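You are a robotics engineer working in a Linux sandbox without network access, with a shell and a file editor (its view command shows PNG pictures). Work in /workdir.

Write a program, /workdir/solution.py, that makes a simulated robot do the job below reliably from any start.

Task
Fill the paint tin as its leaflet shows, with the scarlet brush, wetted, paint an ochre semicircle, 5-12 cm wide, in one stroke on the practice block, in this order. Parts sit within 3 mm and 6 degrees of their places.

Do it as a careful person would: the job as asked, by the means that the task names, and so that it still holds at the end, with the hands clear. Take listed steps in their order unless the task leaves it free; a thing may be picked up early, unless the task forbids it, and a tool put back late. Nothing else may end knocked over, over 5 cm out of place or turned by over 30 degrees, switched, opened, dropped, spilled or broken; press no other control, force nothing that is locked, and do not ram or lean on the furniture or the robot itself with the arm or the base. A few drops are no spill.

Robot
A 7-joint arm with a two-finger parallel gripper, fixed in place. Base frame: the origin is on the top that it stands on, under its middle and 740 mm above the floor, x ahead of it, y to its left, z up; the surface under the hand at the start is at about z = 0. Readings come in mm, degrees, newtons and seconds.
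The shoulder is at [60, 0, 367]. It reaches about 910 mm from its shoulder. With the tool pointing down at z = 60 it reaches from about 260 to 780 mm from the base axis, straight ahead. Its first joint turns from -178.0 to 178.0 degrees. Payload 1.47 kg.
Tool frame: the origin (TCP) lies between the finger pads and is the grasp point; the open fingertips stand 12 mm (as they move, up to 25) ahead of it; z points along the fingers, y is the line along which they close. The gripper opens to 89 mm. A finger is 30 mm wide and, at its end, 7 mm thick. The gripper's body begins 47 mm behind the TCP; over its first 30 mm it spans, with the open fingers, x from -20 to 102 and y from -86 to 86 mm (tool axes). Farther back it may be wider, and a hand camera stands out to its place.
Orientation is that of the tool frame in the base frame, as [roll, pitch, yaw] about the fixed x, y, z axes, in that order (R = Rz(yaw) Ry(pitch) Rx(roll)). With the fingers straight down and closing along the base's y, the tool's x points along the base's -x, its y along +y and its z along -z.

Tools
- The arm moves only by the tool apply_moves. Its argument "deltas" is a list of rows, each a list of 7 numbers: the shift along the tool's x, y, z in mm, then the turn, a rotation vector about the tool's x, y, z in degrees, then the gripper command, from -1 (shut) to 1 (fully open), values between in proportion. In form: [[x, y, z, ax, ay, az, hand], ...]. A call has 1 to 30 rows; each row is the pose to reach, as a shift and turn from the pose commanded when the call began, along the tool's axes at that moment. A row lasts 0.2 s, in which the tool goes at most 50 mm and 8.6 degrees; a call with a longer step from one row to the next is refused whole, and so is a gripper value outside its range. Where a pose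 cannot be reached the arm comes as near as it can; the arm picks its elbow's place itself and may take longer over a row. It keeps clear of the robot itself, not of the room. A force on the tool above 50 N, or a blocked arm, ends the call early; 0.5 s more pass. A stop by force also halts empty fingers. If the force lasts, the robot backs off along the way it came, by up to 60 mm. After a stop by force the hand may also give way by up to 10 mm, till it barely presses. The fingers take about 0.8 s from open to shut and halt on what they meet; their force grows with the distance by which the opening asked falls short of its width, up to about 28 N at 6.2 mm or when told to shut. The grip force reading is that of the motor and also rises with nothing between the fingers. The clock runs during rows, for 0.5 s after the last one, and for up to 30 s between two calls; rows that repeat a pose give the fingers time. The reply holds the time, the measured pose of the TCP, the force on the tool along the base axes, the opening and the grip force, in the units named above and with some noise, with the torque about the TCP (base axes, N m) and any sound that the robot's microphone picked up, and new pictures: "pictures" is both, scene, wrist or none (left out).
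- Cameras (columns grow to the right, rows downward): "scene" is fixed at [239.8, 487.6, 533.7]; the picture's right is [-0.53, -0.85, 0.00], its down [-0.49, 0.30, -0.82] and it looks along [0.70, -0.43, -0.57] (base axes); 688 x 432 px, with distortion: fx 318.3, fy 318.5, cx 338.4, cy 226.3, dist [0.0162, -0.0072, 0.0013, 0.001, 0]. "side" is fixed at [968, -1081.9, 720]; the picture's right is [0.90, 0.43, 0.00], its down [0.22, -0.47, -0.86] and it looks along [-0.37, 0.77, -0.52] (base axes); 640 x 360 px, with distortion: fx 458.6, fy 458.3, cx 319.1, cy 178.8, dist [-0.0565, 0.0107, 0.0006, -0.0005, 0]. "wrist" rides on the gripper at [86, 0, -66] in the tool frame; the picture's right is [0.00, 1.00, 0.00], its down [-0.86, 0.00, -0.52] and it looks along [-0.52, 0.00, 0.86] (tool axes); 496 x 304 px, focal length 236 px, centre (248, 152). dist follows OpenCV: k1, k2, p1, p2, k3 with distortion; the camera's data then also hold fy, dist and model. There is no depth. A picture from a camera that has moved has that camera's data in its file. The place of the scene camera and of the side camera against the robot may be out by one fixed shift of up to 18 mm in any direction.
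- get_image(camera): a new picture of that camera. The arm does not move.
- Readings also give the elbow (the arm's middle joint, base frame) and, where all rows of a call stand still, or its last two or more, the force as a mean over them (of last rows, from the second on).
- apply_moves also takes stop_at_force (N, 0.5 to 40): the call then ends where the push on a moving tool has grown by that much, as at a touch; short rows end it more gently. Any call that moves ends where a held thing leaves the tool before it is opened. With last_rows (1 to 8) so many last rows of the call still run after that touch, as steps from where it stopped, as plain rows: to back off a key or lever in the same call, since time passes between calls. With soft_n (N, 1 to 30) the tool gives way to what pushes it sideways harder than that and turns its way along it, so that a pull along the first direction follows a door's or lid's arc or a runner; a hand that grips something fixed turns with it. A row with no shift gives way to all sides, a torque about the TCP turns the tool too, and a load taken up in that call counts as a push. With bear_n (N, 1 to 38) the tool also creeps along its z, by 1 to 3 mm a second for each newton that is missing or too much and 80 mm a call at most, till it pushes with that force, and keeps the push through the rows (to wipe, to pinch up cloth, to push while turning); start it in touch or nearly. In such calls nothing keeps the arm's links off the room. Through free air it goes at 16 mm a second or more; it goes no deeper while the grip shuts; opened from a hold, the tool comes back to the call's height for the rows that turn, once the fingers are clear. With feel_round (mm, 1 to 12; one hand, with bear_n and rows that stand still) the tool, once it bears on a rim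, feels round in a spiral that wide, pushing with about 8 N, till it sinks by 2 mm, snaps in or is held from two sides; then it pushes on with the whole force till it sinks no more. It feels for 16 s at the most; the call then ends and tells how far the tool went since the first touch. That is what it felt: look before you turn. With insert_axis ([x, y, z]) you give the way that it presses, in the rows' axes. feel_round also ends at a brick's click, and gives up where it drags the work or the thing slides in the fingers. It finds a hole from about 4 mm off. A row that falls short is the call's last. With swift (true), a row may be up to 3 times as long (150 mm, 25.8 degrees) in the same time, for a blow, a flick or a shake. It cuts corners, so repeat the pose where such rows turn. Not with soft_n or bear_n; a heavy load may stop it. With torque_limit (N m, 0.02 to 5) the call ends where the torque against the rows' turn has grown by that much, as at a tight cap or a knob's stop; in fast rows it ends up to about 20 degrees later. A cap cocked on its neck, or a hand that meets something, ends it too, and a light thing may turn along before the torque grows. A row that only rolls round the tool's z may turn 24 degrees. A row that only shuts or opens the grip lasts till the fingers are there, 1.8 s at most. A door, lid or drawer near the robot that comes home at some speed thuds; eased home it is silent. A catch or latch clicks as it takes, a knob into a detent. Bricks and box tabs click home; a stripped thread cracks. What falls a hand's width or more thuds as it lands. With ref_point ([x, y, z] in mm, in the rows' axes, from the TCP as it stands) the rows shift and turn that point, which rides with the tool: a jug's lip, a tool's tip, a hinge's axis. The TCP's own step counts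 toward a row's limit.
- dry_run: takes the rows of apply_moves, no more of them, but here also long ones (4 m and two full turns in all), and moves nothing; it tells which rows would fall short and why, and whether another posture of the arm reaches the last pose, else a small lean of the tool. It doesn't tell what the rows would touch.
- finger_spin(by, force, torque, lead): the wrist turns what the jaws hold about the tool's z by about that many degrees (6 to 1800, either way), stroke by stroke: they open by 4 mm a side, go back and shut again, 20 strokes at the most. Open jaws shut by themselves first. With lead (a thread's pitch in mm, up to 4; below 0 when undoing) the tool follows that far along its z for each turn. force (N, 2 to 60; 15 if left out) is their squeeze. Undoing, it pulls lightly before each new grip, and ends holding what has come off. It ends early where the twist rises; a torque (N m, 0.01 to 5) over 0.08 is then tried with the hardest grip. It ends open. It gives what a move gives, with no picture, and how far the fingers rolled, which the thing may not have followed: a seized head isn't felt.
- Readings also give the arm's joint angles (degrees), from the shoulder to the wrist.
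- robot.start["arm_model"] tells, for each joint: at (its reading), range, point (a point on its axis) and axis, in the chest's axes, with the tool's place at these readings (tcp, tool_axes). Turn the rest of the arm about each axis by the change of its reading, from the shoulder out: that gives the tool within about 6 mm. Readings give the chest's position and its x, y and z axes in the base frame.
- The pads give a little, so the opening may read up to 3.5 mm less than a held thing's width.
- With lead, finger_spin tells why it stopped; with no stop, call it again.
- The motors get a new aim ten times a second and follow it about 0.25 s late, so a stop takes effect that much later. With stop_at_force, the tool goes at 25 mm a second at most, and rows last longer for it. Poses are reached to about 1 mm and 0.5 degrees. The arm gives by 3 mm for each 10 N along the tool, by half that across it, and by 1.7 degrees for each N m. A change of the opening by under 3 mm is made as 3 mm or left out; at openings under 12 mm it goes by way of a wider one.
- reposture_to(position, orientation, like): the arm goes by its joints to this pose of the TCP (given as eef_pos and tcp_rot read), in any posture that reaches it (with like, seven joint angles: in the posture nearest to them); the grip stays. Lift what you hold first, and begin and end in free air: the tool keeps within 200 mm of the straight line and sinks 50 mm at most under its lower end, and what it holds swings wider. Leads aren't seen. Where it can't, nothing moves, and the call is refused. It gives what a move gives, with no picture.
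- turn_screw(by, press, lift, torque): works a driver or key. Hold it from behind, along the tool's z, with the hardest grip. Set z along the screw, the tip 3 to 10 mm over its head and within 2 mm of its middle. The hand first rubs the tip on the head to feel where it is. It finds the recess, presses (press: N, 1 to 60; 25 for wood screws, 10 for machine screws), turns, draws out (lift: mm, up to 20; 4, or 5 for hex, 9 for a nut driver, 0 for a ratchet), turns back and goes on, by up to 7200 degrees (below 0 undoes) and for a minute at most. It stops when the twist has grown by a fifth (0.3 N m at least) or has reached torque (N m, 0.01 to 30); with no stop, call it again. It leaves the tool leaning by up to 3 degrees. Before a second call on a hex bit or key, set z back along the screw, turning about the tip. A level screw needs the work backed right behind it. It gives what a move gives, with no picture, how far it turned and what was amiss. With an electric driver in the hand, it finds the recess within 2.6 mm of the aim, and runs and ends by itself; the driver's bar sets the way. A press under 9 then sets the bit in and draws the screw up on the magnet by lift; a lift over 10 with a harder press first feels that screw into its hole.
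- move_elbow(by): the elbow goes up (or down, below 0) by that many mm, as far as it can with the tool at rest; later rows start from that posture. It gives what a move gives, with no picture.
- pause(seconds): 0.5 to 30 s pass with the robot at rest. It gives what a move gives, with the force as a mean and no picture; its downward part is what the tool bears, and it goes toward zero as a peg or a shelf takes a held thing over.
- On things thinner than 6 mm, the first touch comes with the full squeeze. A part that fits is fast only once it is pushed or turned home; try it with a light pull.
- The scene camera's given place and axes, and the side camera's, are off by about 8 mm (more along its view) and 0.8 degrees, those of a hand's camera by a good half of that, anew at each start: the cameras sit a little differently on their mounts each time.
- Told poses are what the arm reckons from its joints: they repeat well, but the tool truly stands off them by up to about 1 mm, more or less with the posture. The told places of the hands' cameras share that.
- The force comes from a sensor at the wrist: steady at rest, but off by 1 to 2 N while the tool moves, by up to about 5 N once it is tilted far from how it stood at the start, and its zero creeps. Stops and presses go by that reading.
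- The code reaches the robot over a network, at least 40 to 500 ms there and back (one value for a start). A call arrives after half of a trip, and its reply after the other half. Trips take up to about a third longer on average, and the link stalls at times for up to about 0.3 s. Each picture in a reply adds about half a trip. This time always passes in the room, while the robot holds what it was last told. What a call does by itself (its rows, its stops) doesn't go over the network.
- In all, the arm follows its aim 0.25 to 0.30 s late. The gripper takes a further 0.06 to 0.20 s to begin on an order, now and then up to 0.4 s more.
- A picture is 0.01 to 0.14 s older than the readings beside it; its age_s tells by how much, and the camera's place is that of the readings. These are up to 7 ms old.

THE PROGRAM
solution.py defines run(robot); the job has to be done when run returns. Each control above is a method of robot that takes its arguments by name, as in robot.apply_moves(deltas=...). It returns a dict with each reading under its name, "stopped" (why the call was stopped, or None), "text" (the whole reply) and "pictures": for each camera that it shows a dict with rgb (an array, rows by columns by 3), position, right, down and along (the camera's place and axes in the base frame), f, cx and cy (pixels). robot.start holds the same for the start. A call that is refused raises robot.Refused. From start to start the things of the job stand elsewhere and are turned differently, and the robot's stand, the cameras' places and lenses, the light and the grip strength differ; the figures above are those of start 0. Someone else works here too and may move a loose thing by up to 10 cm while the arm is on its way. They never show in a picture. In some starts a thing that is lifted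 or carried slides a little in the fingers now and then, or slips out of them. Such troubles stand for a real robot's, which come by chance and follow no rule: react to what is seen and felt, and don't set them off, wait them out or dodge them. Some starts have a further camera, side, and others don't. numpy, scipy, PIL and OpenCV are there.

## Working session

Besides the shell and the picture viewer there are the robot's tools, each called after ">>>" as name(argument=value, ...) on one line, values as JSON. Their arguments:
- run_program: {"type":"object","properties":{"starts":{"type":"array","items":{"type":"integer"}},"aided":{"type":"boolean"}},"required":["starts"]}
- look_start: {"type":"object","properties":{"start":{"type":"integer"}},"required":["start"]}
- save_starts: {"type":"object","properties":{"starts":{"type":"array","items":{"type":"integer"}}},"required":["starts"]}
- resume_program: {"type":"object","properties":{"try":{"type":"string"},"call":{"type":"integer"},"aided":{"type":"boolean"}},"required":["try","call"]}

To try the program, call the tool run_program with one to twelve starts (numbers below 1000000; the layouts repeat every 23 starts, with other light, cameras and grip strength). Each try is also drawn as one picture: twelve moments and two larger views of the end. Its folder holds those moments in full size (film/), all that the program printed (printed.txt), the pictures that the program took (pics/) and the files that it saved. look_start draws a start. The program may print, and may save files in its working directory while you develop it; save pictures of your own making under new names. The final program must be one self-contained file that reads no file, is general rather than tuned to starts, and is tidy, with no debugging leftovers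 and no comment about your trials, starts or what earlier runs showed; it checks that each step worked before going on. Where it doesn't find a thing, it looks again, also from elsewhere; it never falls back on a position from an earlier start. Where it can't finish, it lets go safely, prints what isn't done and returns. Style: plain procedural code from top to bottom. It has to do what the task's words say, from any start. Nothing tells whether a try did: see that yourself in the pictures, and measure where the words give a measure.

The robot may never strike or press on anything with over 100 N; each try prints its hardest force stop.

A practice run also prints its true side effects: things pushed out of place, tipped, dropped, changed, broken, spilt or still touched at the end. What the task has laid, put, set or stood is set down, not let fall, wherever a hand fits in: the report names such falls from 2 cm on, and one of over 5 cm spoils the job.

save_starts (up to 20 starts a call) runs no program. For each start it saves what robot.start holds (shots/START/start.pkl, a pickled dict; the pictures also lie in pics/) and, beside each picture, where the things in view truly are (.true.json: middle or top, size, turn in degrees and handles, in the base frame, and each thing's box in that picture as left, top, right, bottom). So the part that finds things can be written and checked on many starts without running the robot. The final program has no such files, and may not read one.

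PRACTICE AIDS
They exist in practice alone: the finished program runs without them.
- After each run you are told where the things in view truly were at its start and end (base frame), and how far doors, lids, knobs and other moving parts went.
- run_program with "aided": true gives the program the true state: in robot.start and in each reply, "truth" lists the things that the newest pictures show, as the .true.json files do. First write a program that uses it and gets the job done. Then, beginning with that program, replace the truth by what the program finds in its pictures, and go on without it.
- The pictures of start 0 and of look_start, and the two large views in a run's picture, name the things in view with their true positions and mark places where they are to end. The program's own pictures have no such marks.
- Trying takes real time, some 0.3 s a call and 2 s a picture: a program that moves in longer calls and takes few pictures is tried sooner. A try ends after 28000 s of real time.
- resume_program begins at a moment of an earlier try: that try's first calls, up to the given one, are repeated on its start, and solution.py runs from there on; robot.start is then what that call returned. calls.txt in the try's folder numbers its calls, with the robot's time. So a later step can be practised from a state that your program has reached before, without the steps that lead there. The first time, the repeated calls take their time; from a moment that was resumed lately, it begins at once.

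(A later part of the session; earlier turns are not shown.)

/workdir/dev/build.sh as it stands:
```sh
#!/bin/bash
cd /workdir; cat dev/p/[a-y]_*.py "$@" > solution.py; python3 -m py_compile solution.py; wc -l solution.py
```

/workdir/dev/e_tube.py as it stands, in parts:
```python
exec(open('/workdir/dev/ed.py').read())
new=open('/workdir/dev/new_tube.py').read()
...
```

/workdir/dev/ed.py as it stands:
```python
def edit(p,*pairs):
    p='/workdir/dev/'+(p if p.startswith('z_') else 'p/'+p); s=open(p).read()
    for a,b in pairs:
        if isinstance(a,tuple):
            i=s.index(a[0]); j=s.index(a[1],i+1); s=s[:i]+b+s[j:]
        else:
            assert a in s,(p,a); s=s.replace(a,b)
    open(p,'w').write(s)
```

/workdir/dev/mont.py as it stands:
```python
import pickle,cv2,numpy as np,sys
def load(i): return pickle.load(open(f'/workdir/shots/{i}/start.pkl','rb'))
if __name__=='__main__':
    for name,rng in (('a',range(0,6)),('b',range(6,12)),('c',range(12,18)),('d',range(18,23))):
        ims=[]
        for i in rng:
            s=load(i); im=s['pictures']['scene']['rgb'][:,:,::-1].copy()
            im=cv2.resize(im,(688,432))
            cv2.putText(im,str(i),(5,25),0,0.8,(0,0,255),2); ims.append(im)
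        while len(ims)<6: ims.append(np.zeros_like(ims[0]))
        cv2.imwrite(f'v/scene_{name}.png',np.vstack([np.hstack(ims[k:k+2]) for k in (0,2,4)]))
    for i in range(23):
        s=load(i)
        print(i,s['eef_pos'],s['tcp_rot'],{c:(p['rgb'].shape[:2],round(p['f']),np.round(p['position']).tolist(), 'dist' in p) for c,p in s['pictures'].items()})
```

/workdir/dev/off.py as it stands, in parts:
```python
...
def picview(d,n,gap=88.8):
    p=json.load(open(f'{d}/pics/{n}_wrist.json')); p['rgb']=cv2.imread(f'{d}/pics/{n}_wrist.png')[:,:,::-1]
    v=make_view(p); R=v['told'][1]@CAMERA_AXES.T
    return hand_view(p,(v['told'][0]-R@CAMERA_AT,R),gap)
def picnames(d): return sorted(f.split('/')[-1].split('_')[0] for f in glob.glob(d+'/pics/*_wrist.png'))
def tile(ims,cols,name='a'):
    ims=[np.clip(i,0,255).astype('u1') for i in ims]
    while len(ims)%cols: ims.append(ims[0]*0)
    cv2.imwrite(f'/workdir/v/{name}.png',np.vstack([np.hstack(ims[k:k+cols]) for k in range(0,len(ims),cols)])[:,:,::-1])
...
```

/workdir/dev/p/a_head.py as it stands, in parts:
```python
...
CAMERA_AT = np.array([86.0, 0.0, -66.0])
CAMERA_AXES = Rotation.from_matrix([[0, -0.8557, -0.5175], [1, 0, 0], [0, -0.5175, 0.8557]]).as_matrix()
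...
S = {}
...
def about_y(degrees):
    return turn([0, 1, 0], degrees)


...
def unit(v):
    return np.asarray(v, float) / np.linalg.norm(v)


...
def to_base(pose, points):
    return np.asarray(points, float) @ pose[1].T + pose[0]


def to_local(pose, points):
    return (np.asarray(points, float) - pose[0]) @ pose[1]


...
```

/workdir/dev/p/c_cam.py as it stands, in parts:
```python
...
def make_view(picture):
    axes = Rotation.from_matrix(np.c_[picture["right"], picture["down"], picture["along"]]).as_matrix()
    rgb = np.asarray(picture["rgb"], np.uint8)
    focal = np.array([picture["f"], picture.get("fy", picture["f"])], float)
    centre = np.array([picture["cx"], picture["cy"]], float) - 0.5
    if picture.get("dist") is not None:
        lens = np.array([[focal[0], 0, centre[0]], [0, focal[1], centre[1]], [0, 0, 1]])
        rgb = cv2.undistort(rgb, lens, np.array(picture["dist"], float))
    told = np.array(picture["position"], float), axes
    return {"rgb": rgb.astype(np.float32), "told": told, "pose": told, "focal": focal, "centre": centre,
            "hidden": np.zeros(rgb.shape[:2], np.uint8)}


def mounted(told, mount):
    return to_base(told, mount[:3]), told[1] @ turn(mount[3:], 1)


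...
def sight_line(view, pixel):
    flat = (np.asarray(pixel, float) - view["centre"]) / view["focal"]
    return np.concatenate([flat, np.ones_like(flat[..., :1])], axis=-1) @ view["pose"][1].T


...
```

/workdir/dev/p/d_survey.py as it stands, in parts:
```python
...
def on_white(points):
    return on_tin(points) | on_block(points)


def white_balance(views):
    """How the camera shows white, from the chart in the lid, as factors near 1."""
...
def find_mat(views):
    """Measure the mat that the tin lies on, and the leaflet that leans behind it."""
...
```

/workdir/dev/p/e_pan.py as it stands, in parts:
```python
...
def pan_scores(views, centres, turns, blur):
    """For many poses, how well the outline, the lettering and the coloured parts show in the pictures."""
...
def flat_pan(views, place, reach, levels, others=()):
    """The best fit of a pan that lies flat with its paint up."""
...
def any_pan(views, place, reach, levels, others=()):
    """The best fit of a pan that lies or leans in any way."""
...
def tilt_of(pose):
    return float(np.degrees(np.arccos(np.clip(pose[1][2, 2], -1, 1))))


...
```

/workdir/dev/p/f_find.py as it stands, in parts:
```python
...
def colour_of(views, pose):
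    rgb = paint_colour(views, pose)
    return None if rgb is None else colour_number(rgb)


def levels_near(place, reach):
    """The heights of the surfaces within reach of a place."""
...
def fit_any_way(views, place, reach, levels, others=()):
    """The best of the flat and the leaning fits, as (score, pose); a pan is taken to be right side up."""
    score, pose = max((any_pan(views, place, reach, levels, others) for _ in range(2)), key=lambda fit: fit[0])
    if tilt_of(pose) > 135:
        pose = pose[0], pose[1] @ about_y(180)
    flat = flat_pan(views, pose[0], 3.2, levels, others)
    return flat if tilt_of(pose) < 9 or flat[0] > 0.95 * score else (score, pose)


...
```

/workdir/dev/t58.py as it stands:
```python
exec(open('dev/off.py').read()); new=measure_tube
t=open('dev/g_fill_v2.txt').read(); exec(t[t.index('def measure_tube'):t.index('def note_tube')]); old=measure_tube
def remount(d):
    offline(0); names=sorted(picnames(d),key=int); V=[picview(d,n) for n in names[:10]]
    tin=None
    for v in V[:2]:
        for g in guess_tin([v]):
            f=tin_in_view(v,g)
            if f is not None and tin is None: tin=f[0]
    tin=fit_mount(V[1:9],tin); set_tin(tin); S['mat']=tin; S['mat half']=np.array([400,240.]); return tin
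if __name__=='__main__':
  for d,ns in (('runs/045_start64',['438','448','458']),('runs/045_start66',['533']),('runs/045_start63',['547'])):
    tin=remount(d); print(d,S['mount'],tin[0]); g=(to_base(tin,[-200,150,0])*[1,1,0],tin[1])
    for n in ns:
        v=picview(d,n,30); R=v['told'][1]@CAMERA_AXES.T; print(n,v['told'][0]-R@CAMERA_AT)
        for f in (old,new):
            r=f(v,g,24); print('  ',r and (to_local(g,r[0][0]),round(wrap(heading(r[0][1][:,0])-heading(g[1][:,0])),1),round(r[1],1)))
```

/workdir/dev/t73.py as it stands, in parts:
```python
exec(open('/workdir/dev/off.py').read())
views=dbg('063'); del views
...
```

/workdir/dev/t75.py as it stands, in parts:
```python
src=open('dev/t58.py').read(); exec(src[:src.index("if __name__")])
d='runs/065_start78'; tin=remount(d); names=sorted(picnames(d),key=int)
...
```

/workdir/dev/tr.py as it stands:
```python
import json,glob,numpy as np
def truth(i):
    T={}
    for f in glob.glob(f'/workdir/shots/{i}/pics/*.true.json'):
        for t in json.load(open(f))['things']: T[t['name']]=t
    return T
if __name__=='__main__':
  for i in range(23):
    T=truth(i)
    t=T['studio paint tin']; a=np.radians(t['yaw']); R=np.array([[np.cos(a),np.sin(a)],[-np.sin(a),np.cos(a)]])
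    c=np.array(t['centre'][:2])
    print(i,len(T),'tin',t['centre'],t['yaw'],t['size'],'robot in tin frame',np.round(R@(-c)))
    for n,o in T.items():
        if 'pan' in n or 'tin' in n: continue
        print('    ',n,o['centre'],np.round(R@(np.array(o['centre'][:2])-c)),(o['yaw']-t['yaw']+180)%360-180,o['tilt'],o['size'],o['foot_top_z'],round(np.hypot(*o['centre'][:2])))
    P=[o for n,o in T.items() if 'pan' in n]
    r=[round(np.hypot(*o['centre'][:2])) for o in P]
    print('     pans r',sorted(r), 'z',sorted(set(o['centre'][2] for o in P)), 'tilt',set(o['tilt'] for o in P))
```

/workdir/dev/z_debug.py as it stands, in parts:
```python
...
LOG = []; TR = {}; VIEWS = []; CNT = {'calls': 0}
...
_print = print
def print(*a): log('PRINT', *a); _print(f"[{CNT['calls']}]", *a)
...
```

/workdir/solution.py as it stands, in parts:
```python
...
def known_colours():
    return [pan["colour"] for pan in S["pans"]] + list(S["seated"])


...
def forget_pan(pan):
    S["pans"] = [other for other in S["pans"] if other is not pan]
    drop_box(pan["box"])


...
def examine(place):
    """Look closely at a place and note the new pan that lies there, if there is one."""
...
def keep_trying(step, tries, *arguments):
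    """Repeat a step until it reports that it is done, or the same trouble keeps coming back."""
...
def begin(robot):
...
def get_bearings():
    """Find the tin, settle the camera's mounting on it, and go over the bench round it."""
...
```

```bash
cd /workdir && cp dev/p/f_find.py dev/f_find_v3.txt && python3 - <<'EOF'
exec(open('/workdir/dev/ed.py').read())
edit('f_find.py',
 ('''    flat = flat_pan(views, pose[0], 3.2, levels, others)
    return flat if tilt_of(pose) < 9 or flat[0] > 0.95 * score else (score, pose)
''','''    flat = flat_pan(views, pose[0], 3.2, levels, others)
    return flat if flat[0] > (0.65 if tilt_of(pose) < 9 else 0.95) * score else (score, pose)
'''))
EOF
cat > dev/t76.py <<'EOF'
src=open('dev/t58.py').read(); exec(src[:src.index("if __name__")])
import os
def triples(d,tin,names):
    V=[(n,json.load(open(f'{d}/pics/{n}_wrist.json'))) for n in names]
    out=[]; k=18
    def aim(p):
        v={'pose':mounted((np.array(p['position']),np.c_[p['right'],p['down'],p['along']]),S['mount']),'focal':np.array([p['f']]*2),'centre':np.array([p['cx'],p['cy']])}
        return v['pose'][0]+165*unit(sight_line(v,v['centre']+[0,-0.08*p['f']]))
    A=[aim(p) for n,p in V]
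    while k+2<len(V):
        if max(np.linalg.norm(A[k]-A[k+j]) for j in (1,2))<12 and int(V[k+2][0])-int(V[k][0])<9 and np.linalg.norm(np.array(V[k][1]['position'])-V[k+1][1]['position'])>30:
            out.append(([n for n,_ in V[k:k+3]],np.mean(A[k:k+3],axis=0))); k+=3
        else: k+=1
    return out
for d in sys.argv[1:]:
    d='runs/'+d; tin=remount(d); names=sorted(picnames(d),key=int)
    sv=[picview(d,n) for n in names[9:19]]; S['white']=white_balance(sv); find_mat(sv); del sv
    S['block']=(to_base(tin,[205,-10,0])*[1,1,0],tin[1]); S['numbers']=itertools.count()
    T=triples(d,tin,names); ch=0; seen=[]
    for ns,place in T:
        if sum(np.linalg.norm(place-q)<6 for q in seen)>1: continue
        seen.append(place)
        views=[picview(d,n,50) for n in ns]; levels=levels_near(place,26)
        score,pose=max((any_pan(views,place,11,levels) for _ in range(2)),key=lambda f:f[0])
        if tilt_of(pose)>135: pose=pose[0],pose[1]@about_y(180)
        flat=flat_pan(views,pose[0],3.2,levels)
        if tilt_of(pose)<9 and flat[0]<0.8*score:
            ch+=1; print('  ',ns,np.round(to_local(tin,pose[0])),f'tilt {tilt_of(pose):.0f} any {score:.0f} flat {flat[0]:.0f} ratio {flat[0]/score:.2f} outline',pan_scores(views,pose[0][None],pose[1][None],0.6)[0].round(),'white ground',on_white(pose[0]),colour_of(views,pose))
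    print(d,len(seen),'looks',ch,'near the limit',flush=True)
EOF
timeout 575 python3 dev/t76.py 065_start78 065_start70 065_start72 065_start76 065_start75 065_start71
```

```text
   ['093', '097', '099'] [  4. 222.  18.] tilt 1 any 117 flat 69 ratio 0.59 outline [63.  0. 53.] white ground False 2
   ['112', '116', '118'] [-379.  -25.   18.] tilt 1 any 103 flat 73 ratio 0.71 outline [48. -1. 56.] white ground False 1
   ['122', '125', '128'] [-182.  -77.   18.] tilt 0 any 102 flat 79 ratio 0.78 outline [50.  0. 51.] white ground False 0
   ['226', '230', '232'] [41. 41. 26.] tilt 6 any 32 flat 16 ratio 0.51 outline [ 27.   2. -45.] white ground True 11
   ['240', '242', '244'] [40. 40. 25.] tilt 4 any 38 flat 19 ratio 0.49 outline [ 29.   4. -61.] white ground True 11
   ['361', '365', '367'] [-391.   69.    8.] tilt 4 any 8 flat 5 ratio 0.54 outline [  9.  -1. -30.] white ground False 10
   ['370', '373', '375'] [-12.  36.  22.] tilt 1 any 86 flat 62 ratio 0.73 outline [22. -0. 64.] white ground True 2
   ['377', '381', '383'] [-35.  36.  21.] tilt 1 any 82 flat 50 ratio 0.61 outline [25. -0. 57.] white ground True 1
   ['385', '388', '390'] [-59.  36.  21.] tilt 3 any 77 flat 47 ratio 0.62 outline [11. -0. 66.] white ground True 0
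   ['392', '396', '398'] [-132.   21.   18.] tilt 2 any 119 flat 82 ratio 0.69 outline [58.  0. 61.] white ground False 5
   ['400', '403', '405'] [-214.  -11.   18.] tilt 1 any 113 flat 84 ratio 0.74 outline [58. -0. 56.] white ground False 8
   ['416', '419', '421'] [-194. -144.    6.] tilt 1 any 115 flat 89 ratio 0.78 outline [55.  1. 58.] white ground False 7
   ['424', '427', '430'] [-298.   15.   18.] tilt 1 any 126 flat 74 ratio 0.59 outline [60. -1. 66.] white ground False 10
   ['433', '436', '438'] [-362.   26.   17.] tilt 1 any 116 flat 50 ratio 0.43 outline [58. -1. 58.] white ground False 9
   ['448', '451', '453'] [-378. -118.    6.] tilt 1 any 114 flat 74 ratio 0.65 outline [50.  1. 63.] white ground False 4
   ['473', '476', '478'] [41. 41. 25.] tilt 4 any 32 flat 18 ratio 0.56 outline [ 27.   2. -44.] white ground True 11
   ['489', '491', '494'] [40. 40. 25.] tilt 5 any 36 flat 17 ratio 0.47 outline [ 28.   4. -63.] white ground True 11
   ['572', '576', '578'] [-391.   70.    8.] tilt 4 any 11 flat 5 ratio 0.49 outline [ 11.  -1. -30.] white ground False 6
   ['585', '588', '590'] [-378. -118.    6.] tilt 1 any 117 flat 79 ratio 0.67 outline [52.  1. 64.] white ground False 4
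   ['592', '595', '597'] [-362.   26.   18.] tilt 2 any 114 flat 89 ratio 0.78 outline [58. -1. 56.] white ground False 9
   ['599', '603', '605'] [-298.   15.   17.] tilt 1 any 125 flat 64 ratio 0.51 outline [58. -0. 67.] white ground False 10
   ['607', '610', '612'] [-370.   71.   18.] tilt 1 any 113 flat 83 ratio 0.74 outline [50.  1. 62.] white ground False 6
   ['615', '618', '620'] [-194. -144.    6.] tilt 0 any 112 flat 86 ratio 0.77 outline [53.  1. 57.] white ground False 7
   ['622', '625', '628'] [-214.  -11.   18.] tilt 1 any 114 flat 70 ratio 0.61 outline [59. -0. 55.] white ground False 8
   ['630', '633', '635'] [-132.   21.   18.] tilt 1 any 118 flat 84 ratio 0.71 outline [56.  0. 61.] white ground False 5
   ['637', '640', '642'] [-60.  37.  21.] tilt 7 any 75 flat 56 ratio 0.76 outline [ 8. -1. 67.] white ground True 0
   ['653', '657', '659'] [-35.  36.  22.] tilt 2 any 85 flat 65 ratio 0.76 outline [27. -0. 58.] white ground True 1
   ['661', '664', '666'] [-12.  36.  21.] tilt 2 any 82 flat 56 ratio 0.69 outline [20.  1. 61.] white ground True 2
   ['693', '695', '697'] [41. 41. 25.] tilt 3 any 37 flat 19 ratio 0.51 outline [ 29.   3. -48.] white ground True 11
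   ['715', '717', '719'] [40. 41. 25.] tilt 2 any 35 flat 19 ratio 0.54 outline [ 29.   3. -57.] white ground True 11
   ['990', '992', '994'] [41. 41. 25.] tilt 4 any 37 flat 16 ratio 0.43 outline [ 30.   3. -53.] white ground True 11
runs/065_start78 40 looks 31 near the limit
runs/065_start70 3 looks 0 near the limit
runs/065_start72 2 looks 0 near the limit
   ['093', '099', '101'] [ 60. 226.  18.] tilt 1 any 116 flat 50 ratio 0.43 outline [63. -0. 53.] white ground False 2
   ['106', '110', '112'] [-391.   73.   18.] tilt 1 any 116 flat 64 ratio 0.55 outline [59. -0. 57.] white ground False 3
   ['147', '151', '153'] [-144. -101.    6.] tilt 1 any 116 flat 78 ratio 0.67 outline [56. -1. 61.] white ground False 10
   ['155', '159', '161'] [ -97. -102.    6.] tilt 2 any 110 flat 64 ratio 0.58 outline [52. -1. 59.] white ground False 8
   ['553', '555', '558'] [-138.   77.   18.] tilt 0 any 68 flat 51 ratio 0.76 outline [ 65.   3. -55.] white ground False 11
runs/065_start76 6 looks 5 near the limit
runs/065_start75 5 looks 0 near the limit
runs/065_start71 6 looks 0 near the limit
```

```bash
cd /workdir && python3 - <<'EOF'
exec(open('/workdir/dev/ed.py').read())
edit('f_find.py',
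 ('''    return flat if flat[0] > (0.65 if tilt_of(pose) < 9 else 0.95) * score else (score, pose)
''','''    return flat if flat[0] > 0.95 * score or tilt_of(pose) < 9 and flat[0] > 30 else (score, pose)
'''))
EOF
cat > dev/t77.py <<'EOF'
src=open('dev/t58.py').read(); exec(src[:src.index("if __name__")])
for d in sys.argv[1:]:
    d='runs/'+d; tin=remount(d); names=sorted(picnames(d),key=int)
    rows=[]
    for n in names:
        p=json.load(open(f'{d}/pics/{n}_wrist.json')); R=np.c_[p['right'],p['down'],p['along']]@CAMERA_AXES.T; tcp=np.array(p['position'])-R@CAMERA_AT
        t=to_local(tin,tcp)
        rows.append(f"{n}:{int(t[0])}/{int(t[1])}"+('' if p['position'][2]<145 else '^'))
    print(d,'tin z',round(tin[0][2],2),' '.join(rows[30:]))
EOF
python3 dev/t77.py 065_start72 065_start76; ls runs/065_start73/pics | grep png | sort -n | tail -22 | tr '\n' ' '
```

```text
runs/065_start72 tin z -0.3 103:-373/-12 106:-361/-33^ 109:-352/7^ 111:-355/44 114:-162/-20^ 118:-339/-94^ 122:-324/-110^ 124:-322/-90^ 127:-209/-156^ 130:-285/-96^ 133:-270/-112^ 136:-268/-92^ 138:-138/-70^ 142:-124/-87^ 144:-120/-67^ 147:-327/-20^ 151:-31/245^ 154:-30/223^ 157:-16/238^ 161:-192/17 168:-59/36 173:-59/36 178:-263/-113 192:-147/43^ 195:-139/40 202:-32/36 207:-31/36 212:-215/226 220:-8/35 226:-9/35 230:-363/51^ 243:-147/43^ 247:-142/37 253:16/36 258:16/35 262:-198/-162 269:40/36 281:39/36 284:-152/-26 291:63/36 302:63/36 308:-337/102^ 320:-147/44^ 324:-138/35 330:-58/-9 335:-57/-9 340:-381/-7^ 352:-150/-4^ 356:-136/-4 362:-32/-9 389:2/109^ 392:-146/4^ 395:-134/-14^ 398:-128/4^ 401:-85/-20^ 405:-138/6 411:-31/-9 416:-32/-9 419:-130/-81 426:-7/-9 431:-7/-9 436:-55/256 439:-25/249^ 443:-24/228^ 445:-9/241^ 451:-58/252 465:-146/84^ 468:-137/64^ 470:-128/82^ 474:-123/64 479:-319/-26 487:16/-9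 493:16/-9 498:-332/-105 506:40/-8 512:40/-8 516:-143/73 523:64/-9 528:64/-9 530:-152/123^ 534:-199/150 542:0/-46 548:1/-46 551:251/21^ 554:188/176^ 556:328/98^ 560:268/90 581:2/109^ 583:-60/110^ 593:251/21^ 606:251/21^ 608:328/97^
runs/065_start76 tin z 0.82 122:-275/-74 125:-257/-89^ 128:-150/8^ 130:-207/-134^ 133:-203/246^ 139:-222/236^ 144:-204/228^ 147:-127/-96^ 151:-149/-90^ 153:-139/-108^ 155:-84/-98^ 159:-105/-91^ 161:-97/-110^ 164:-281/-242 167:-281/-242 169:-283/-202 174:-218/-135 182:-59/36 188:-60/36 191:-255/16 198:-32/37 210:-32/36 214:63/226 222:-8/37 227:-8/37 232:-393/70 242:-48/18^ 246:-308/122^ 248:-355/137^ 250:-330/115^ 253:-326/103 264:-49/18^ 266:-149/121^ 268:-105/107^ 272:-172/118 284:-129/81^ 287:-140/77 294:14/36 300:15/36 304:-359/14 316:-215/47^ 319:-215/35 326:39/36 353:30/-137^ 356:26/-143 362:38/37 368:38/36 372:-159/0 379:62/36 384:62/37 389:-365/154 396:-60/-8 401:-59/-8 406:-281/-70 417:-132/-13^ 420:-137/-21 428:-32/-8 433:-32/-9 436:-95/-104 449:-47/-145^ 452:-60/-143 458:-8/-8 464:-8/-8 470:-308/-222 483:-132/-13^ 486:-135/-25 492:16/-8 506:16/-9 510:-148/-110 521:-127/-20^ 524:-136/-19 530:39/-8 536:39/-9 540:-211/250 553:-134/86^ 555:-149/78^ 558:-134/64^ 560:-127/62 563:-135/75 569:63/-8 574:63/-8 577:-226/106^ 581:-200/151 589:0/-45 595:0/-45 597:153/-27^ 599:106/112^ 601:227/67^ 604:266/90 624:52/25^ 626:38/9^ 634:153/-27^ 650:153/-26^ 652:227/67^
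438_wrist.png 449_wrist.png 451_wrist.png 455_wrist.png 463_wrist.png 469_wrist.png 472_wrist.png 475_wrist.png 477_wrist.png 481_wrist.png 498_wrist.png 501_wrist.png 510_wrist.png 520_wrist.png 523_wrist.png 525_wrist.png 528_wrist.png 546_wrist.png 548_wrist.png 557_wrist.png 572_wrist.png 574_wrist.png 
```

```bash
cd /workdir && python3 - <<'EOF'
exec(open('dev/off.py').read())
ims=[]
for s,n in [(72,'356'),(72,'362'),(72,'389'),(72,'392'),(76,'319'),(76,'326'),(76,'353'),(73,'498'),(73,'501'),(73,'510'),(73,'548'),(73,'557')]:
    im=cv2.imread(f'runs/065_start{s}/pics/{n}_wrist.png')[:,:,::-1].copy(); cv2.putText(im,f'{s}:{n}',(5,22),0,0.8,(255,0,0),2); ims.append(im)
tile(ims,3)
EOF
```

```text
(no output)
```

View /workdir/v/a.png

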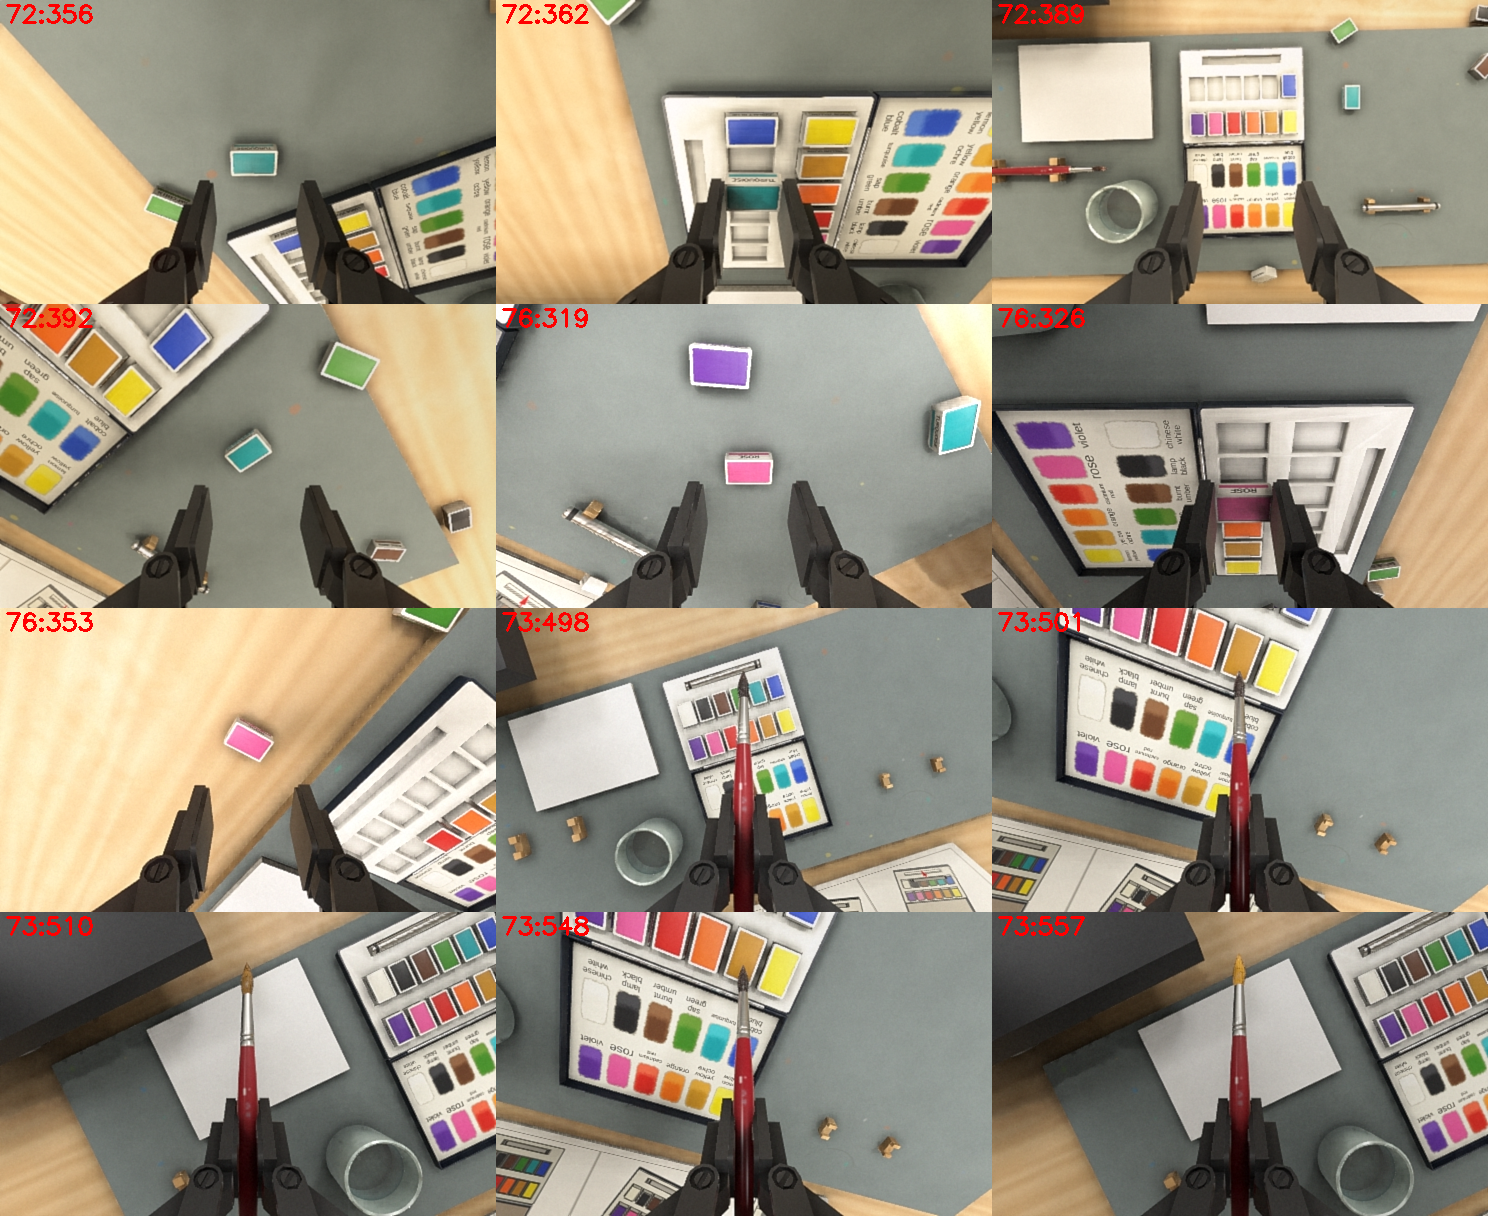

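```bash
cd /workdir && dev/build.sh && cp solution.py dev/sol_v4.py && diff dev/sol_v3.py solution.py
```

```text
2249 solution.py
1239c1239
<     return flat if tilt_of(pose) < 9 or flat[0] > 0.95 * score else (score, pose)
---
>     return flat if flat[0] > 0.95 * score or tilt_of(pose) < 9 and flat[0] > 30 else (score, pose)
```

>>> run_program(starts=[78])

```text
start 78: the program ran to its end; ended at 981 s after 426 calls; force stops 0; side effects: none; picture: runs/066_start78/film.png
truly, at the start (base frame, mm): studio paint tin middle [230.0, 310.0, 17.0], turned -90.0 degrees; lemon yellow whole pan middle [154.0, 492.0, 18.0], turned -86.0 degrees; yellow ochre whole pan middle [205.0, 689.0, 18.0], turned -49.0 degrees; orange whole pan middle [452.0, 306.0, 18.0], turned -17.0 degrees; cadmium red whole pan middle [343.0, 601.0, 18.0], turned -24.0 degrees; rose whole pan middle [131.0, 641.0, 12.0], turned -126.0 degrees; violet whole pan middle [251.0, 442.0, 18.0], turned -94.0 degrees; cobalt blue whole pan middle [301.0, 680.0, 18.0], turned -172.0 degrees; turquoise whole pan middle [86.0, 504.0, 6.0], turned -45.0 degrees; sap green whole pan middle [219.0, 524.0, 18.0], turned -82.0 degrees; burnt umber whole pan middle [256.0, 672.0, 18.0], turned 4.0 degrees; lamp black whole pan middle [245.0, 608.0, 18.0], turned -112.0 degrees; chinese white whole pan middle [429.0, 519.0, 18.0], turned -16.0 degrees; travel brush tube middle [380.0, 510.0, 24.0], turned -90.0 degrees; scarlet brush middle [320.0, 35.0, 27.0], turned 90.0 degrees; practice block middle [220.0, 105.0, 16.0], turned -90.0 degrees
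truly, at the end (base frame, mm): studio paint tin middle [230.0, 310.0, 17.0], turned -90.0 degrees; lemon yellow whole pan middle [266.0, 370.0, 22.0], turned -90.0 degrees; yellow ochre whole pan middle [266.0, 345.0, 22.0], turned -90.0 degrees; orange whole pan middle [266.0, 323.0, 22.0], turned -90.0 degrees; cadmium red whole pan middle [266.0, 299.0, 22.0], turned -90.0 degrees; rose whole pan middle [266.0, 274.0, 22.0], turned -90.0 degrees; violet whole pan middle [266.0, 250.0, 22.0], turned 90.0 degrees; cobalt blue whole pan middle [220.0, 370.0, 22.0], turned 90.0 degrees; turquoise whole pan middle [219.0, 346.0, 22.0], turned -90.0 degrees; sap green whole pan middle [220.0, 322.0, 22.0], turned -90.0 degrees; burnt umber whole pan middle [220.0, 299.0, 22.0], turned 90.0 degrees; lamp black whole pan middle [219.0, 275.0, 22.0], turned 90.0 degrees; chinese white whole pan middle [219.0, 251.0, 22.0], turned -90.0 degrees; travel brush tube middle [185.0, 310.0, 20.0], turned -90.0 degrees; scarlet brush middle [321.0, 37.0, 27.0], turned 90.0 degrees; practice block middle [220.0, 105.0, 16.0], turned -90.0 degrees
The tin is filled and the semicircle is painted.
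```

```bash
cd /workdir && sed -n 183,205p runs/065_start78/calls.txt; cat > dev/z_r5.py <<'EOF'

def run(robot):
    begin(robot)
    try:
        S['seated'] = {0, 1, 2}
        get_bearings()
        print('pans', known_colours())
        for k in range(3):
            pan = examine(to_base(S['tin'], [31, 35, 0]))
            print('examined', pan and (pan['colour'], round(tilt_of(pan['pose'])), to_local(S['tin'], pan['pose'][0])))
            if pan and k < 2: forget_pan(pan)
        print(keep_trying(fill_well, 16, 3))
    except Exception: _print(traceback.format_exc()[-900:])
    open('log.txt', 'w').write('\n'.join(LOG) + '\n')
EOF
dev/build.sh dev/z_debug.py dev/z_r5.py
```

```text
183 417.5 s apply_moves
184 420.1 s reposture_to
185 421.9 s reposture_to
186 423.1 s apply_moves
187 426.9 s reposture_to
188 430.3 s reposture_to
189 431.5 s apply_moves
190 435.4 s reposture_to
191 436.6 s apply_moves
192 441.4 s reposture_to
193 442.6 s apply_moves
194 446.1 s reposture_to
195 448.8 s reposture_to
196 450.1 s apply_moves
197 452.9 s reposture_to
198 454.2 s apply_moves
199 457.7 s reposture_to
200 459.0 s apply_moves
201 462.9 s reposture_to
202 464.1 s apply_moves
203 470.2 s reposture_to
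204 472.3 s apply_moves
205 475.4 s reposture_to
2341 solution.py
```

>>> resume_program(try="065_start78", call=225, aided=true)

```text
start 78: the program ran to its end; ended at 993 s after 197 calls; force stops 0; side effects: none; picture: runs/067_start78/film.png
truly, at the start (base frame, mm): studio paint tin middle [230.0, 310.0, 17.0], turned -90.0 degrees; lemon yellow whole pan middle [154.0, 492.0, 18.0], turned -86.0 degrees; yellow ochre whole pan middle [205.0, 689.0, 18.0], turned -49.0 degrees; orange whole pan middle [452.0, 306.0, 18.0], turned -17.0 degrees; cadmium red whole pan middle [343.0, 601.0, 18.0], turned -24.0 degrees; rose whole pan middle [131.0, 641.0, 12.0], turned -126.0 degrees; violet whole pan middle [251.0, 442.0, 18.0], turned -94.0 degrees; cobalt blue whole pan middle [301.0, 680.0, 18.0], turned -172.0 degrees; turquoise whole pan middle [86.0, 504.0, 6.0], turned -45.0 degrees; sap green whole pan middle [219.0, 524.0, 18.0], turned -82.0 degrees; burnt umber whole pan middle [256.0, 672.0, 18.0], turned 4.0 degrees; lamp black whole pan middle [245.0, 608.0, 18.0], turned -112.0 degrees; chinese white whole pan middle [429.0, 519.0, 18.0], turned -16.0 degrees; travel brush tube middle [380.0, 510.0, 24.0], turned -90.0 degrees; scarlet brush middle [320.0, 35.0, 27.0], turned 90.0 degrees; practice block middle [220.0, 105.0, 16.0], turned -90.0 degrees
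truly, at the end (base frame, mm): studio paint tin middle [230.0, 310.0, 17.0], turned -90.0 degrees; lemon yellow whole pan middle [266.0, 369.0, 22.0], turned -90.0 degrees; yellow ochre whole pan middle [266.0, 345.0, 22.0], turned -90.0 degrees; orange whole pan middle [266.0, 322.0, 22.0], turned -90.0 degrees; cadmium red whole pan middle [266.0, 299.0, 22.0], turned 90.0 degrees; rose whole pan middle [112.0, 688.0, 6.0], turned -143.0 degrees; violet whole pan middle [251.0, 442.0, 18.0], turned -94.0 degrees; cobalt blue whole pan middle [301.0, 680.0, 18.0], turned -172.0 degrees; turquoise whole pan middle [86.0, 504.0, 6.0], turned -45.0 degrees; sap green whole pan middle [219.0, 524.0, 18.0], turned -82.0 degrees; burnt umber whole pan middle [256.0, 672.0, 18.0], turned 4.0 degrees; lamp black whole pan middle [245.0, 608.0, 18.0], turned -112.0 degrees; chinese white whole pan middle [429.0, 519.0, 18.0], turned -16.0 degrees; travel brush tube middle [380.0, 510.0, 24.0], turned -90.0 degrees; scarlet brush middle [320.0, 35.0, 27.0], turned 90.0 degrees; practice block middle [220.0, 105.0, 16.0], turned -90.0 degrees
[83] pans [11, 7, 6, 8, 5, 4, 10, 9, 0, 1, 2]
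[90] examined (11, 3, array([41.1, 40.7, 25.3]))
[97] examined (11, 5, array([40.9, 40.5, 25.7]))
[104] examined (11, 3, array([41. , 40.5, 25.3]))
[114] Trying again: the pan did not show as it was
[197] True
```

```bash
cd /workdir && dev/build.sh && cmp solution.py dev/sol_v4.py
```

```text
2249 solution.py
```

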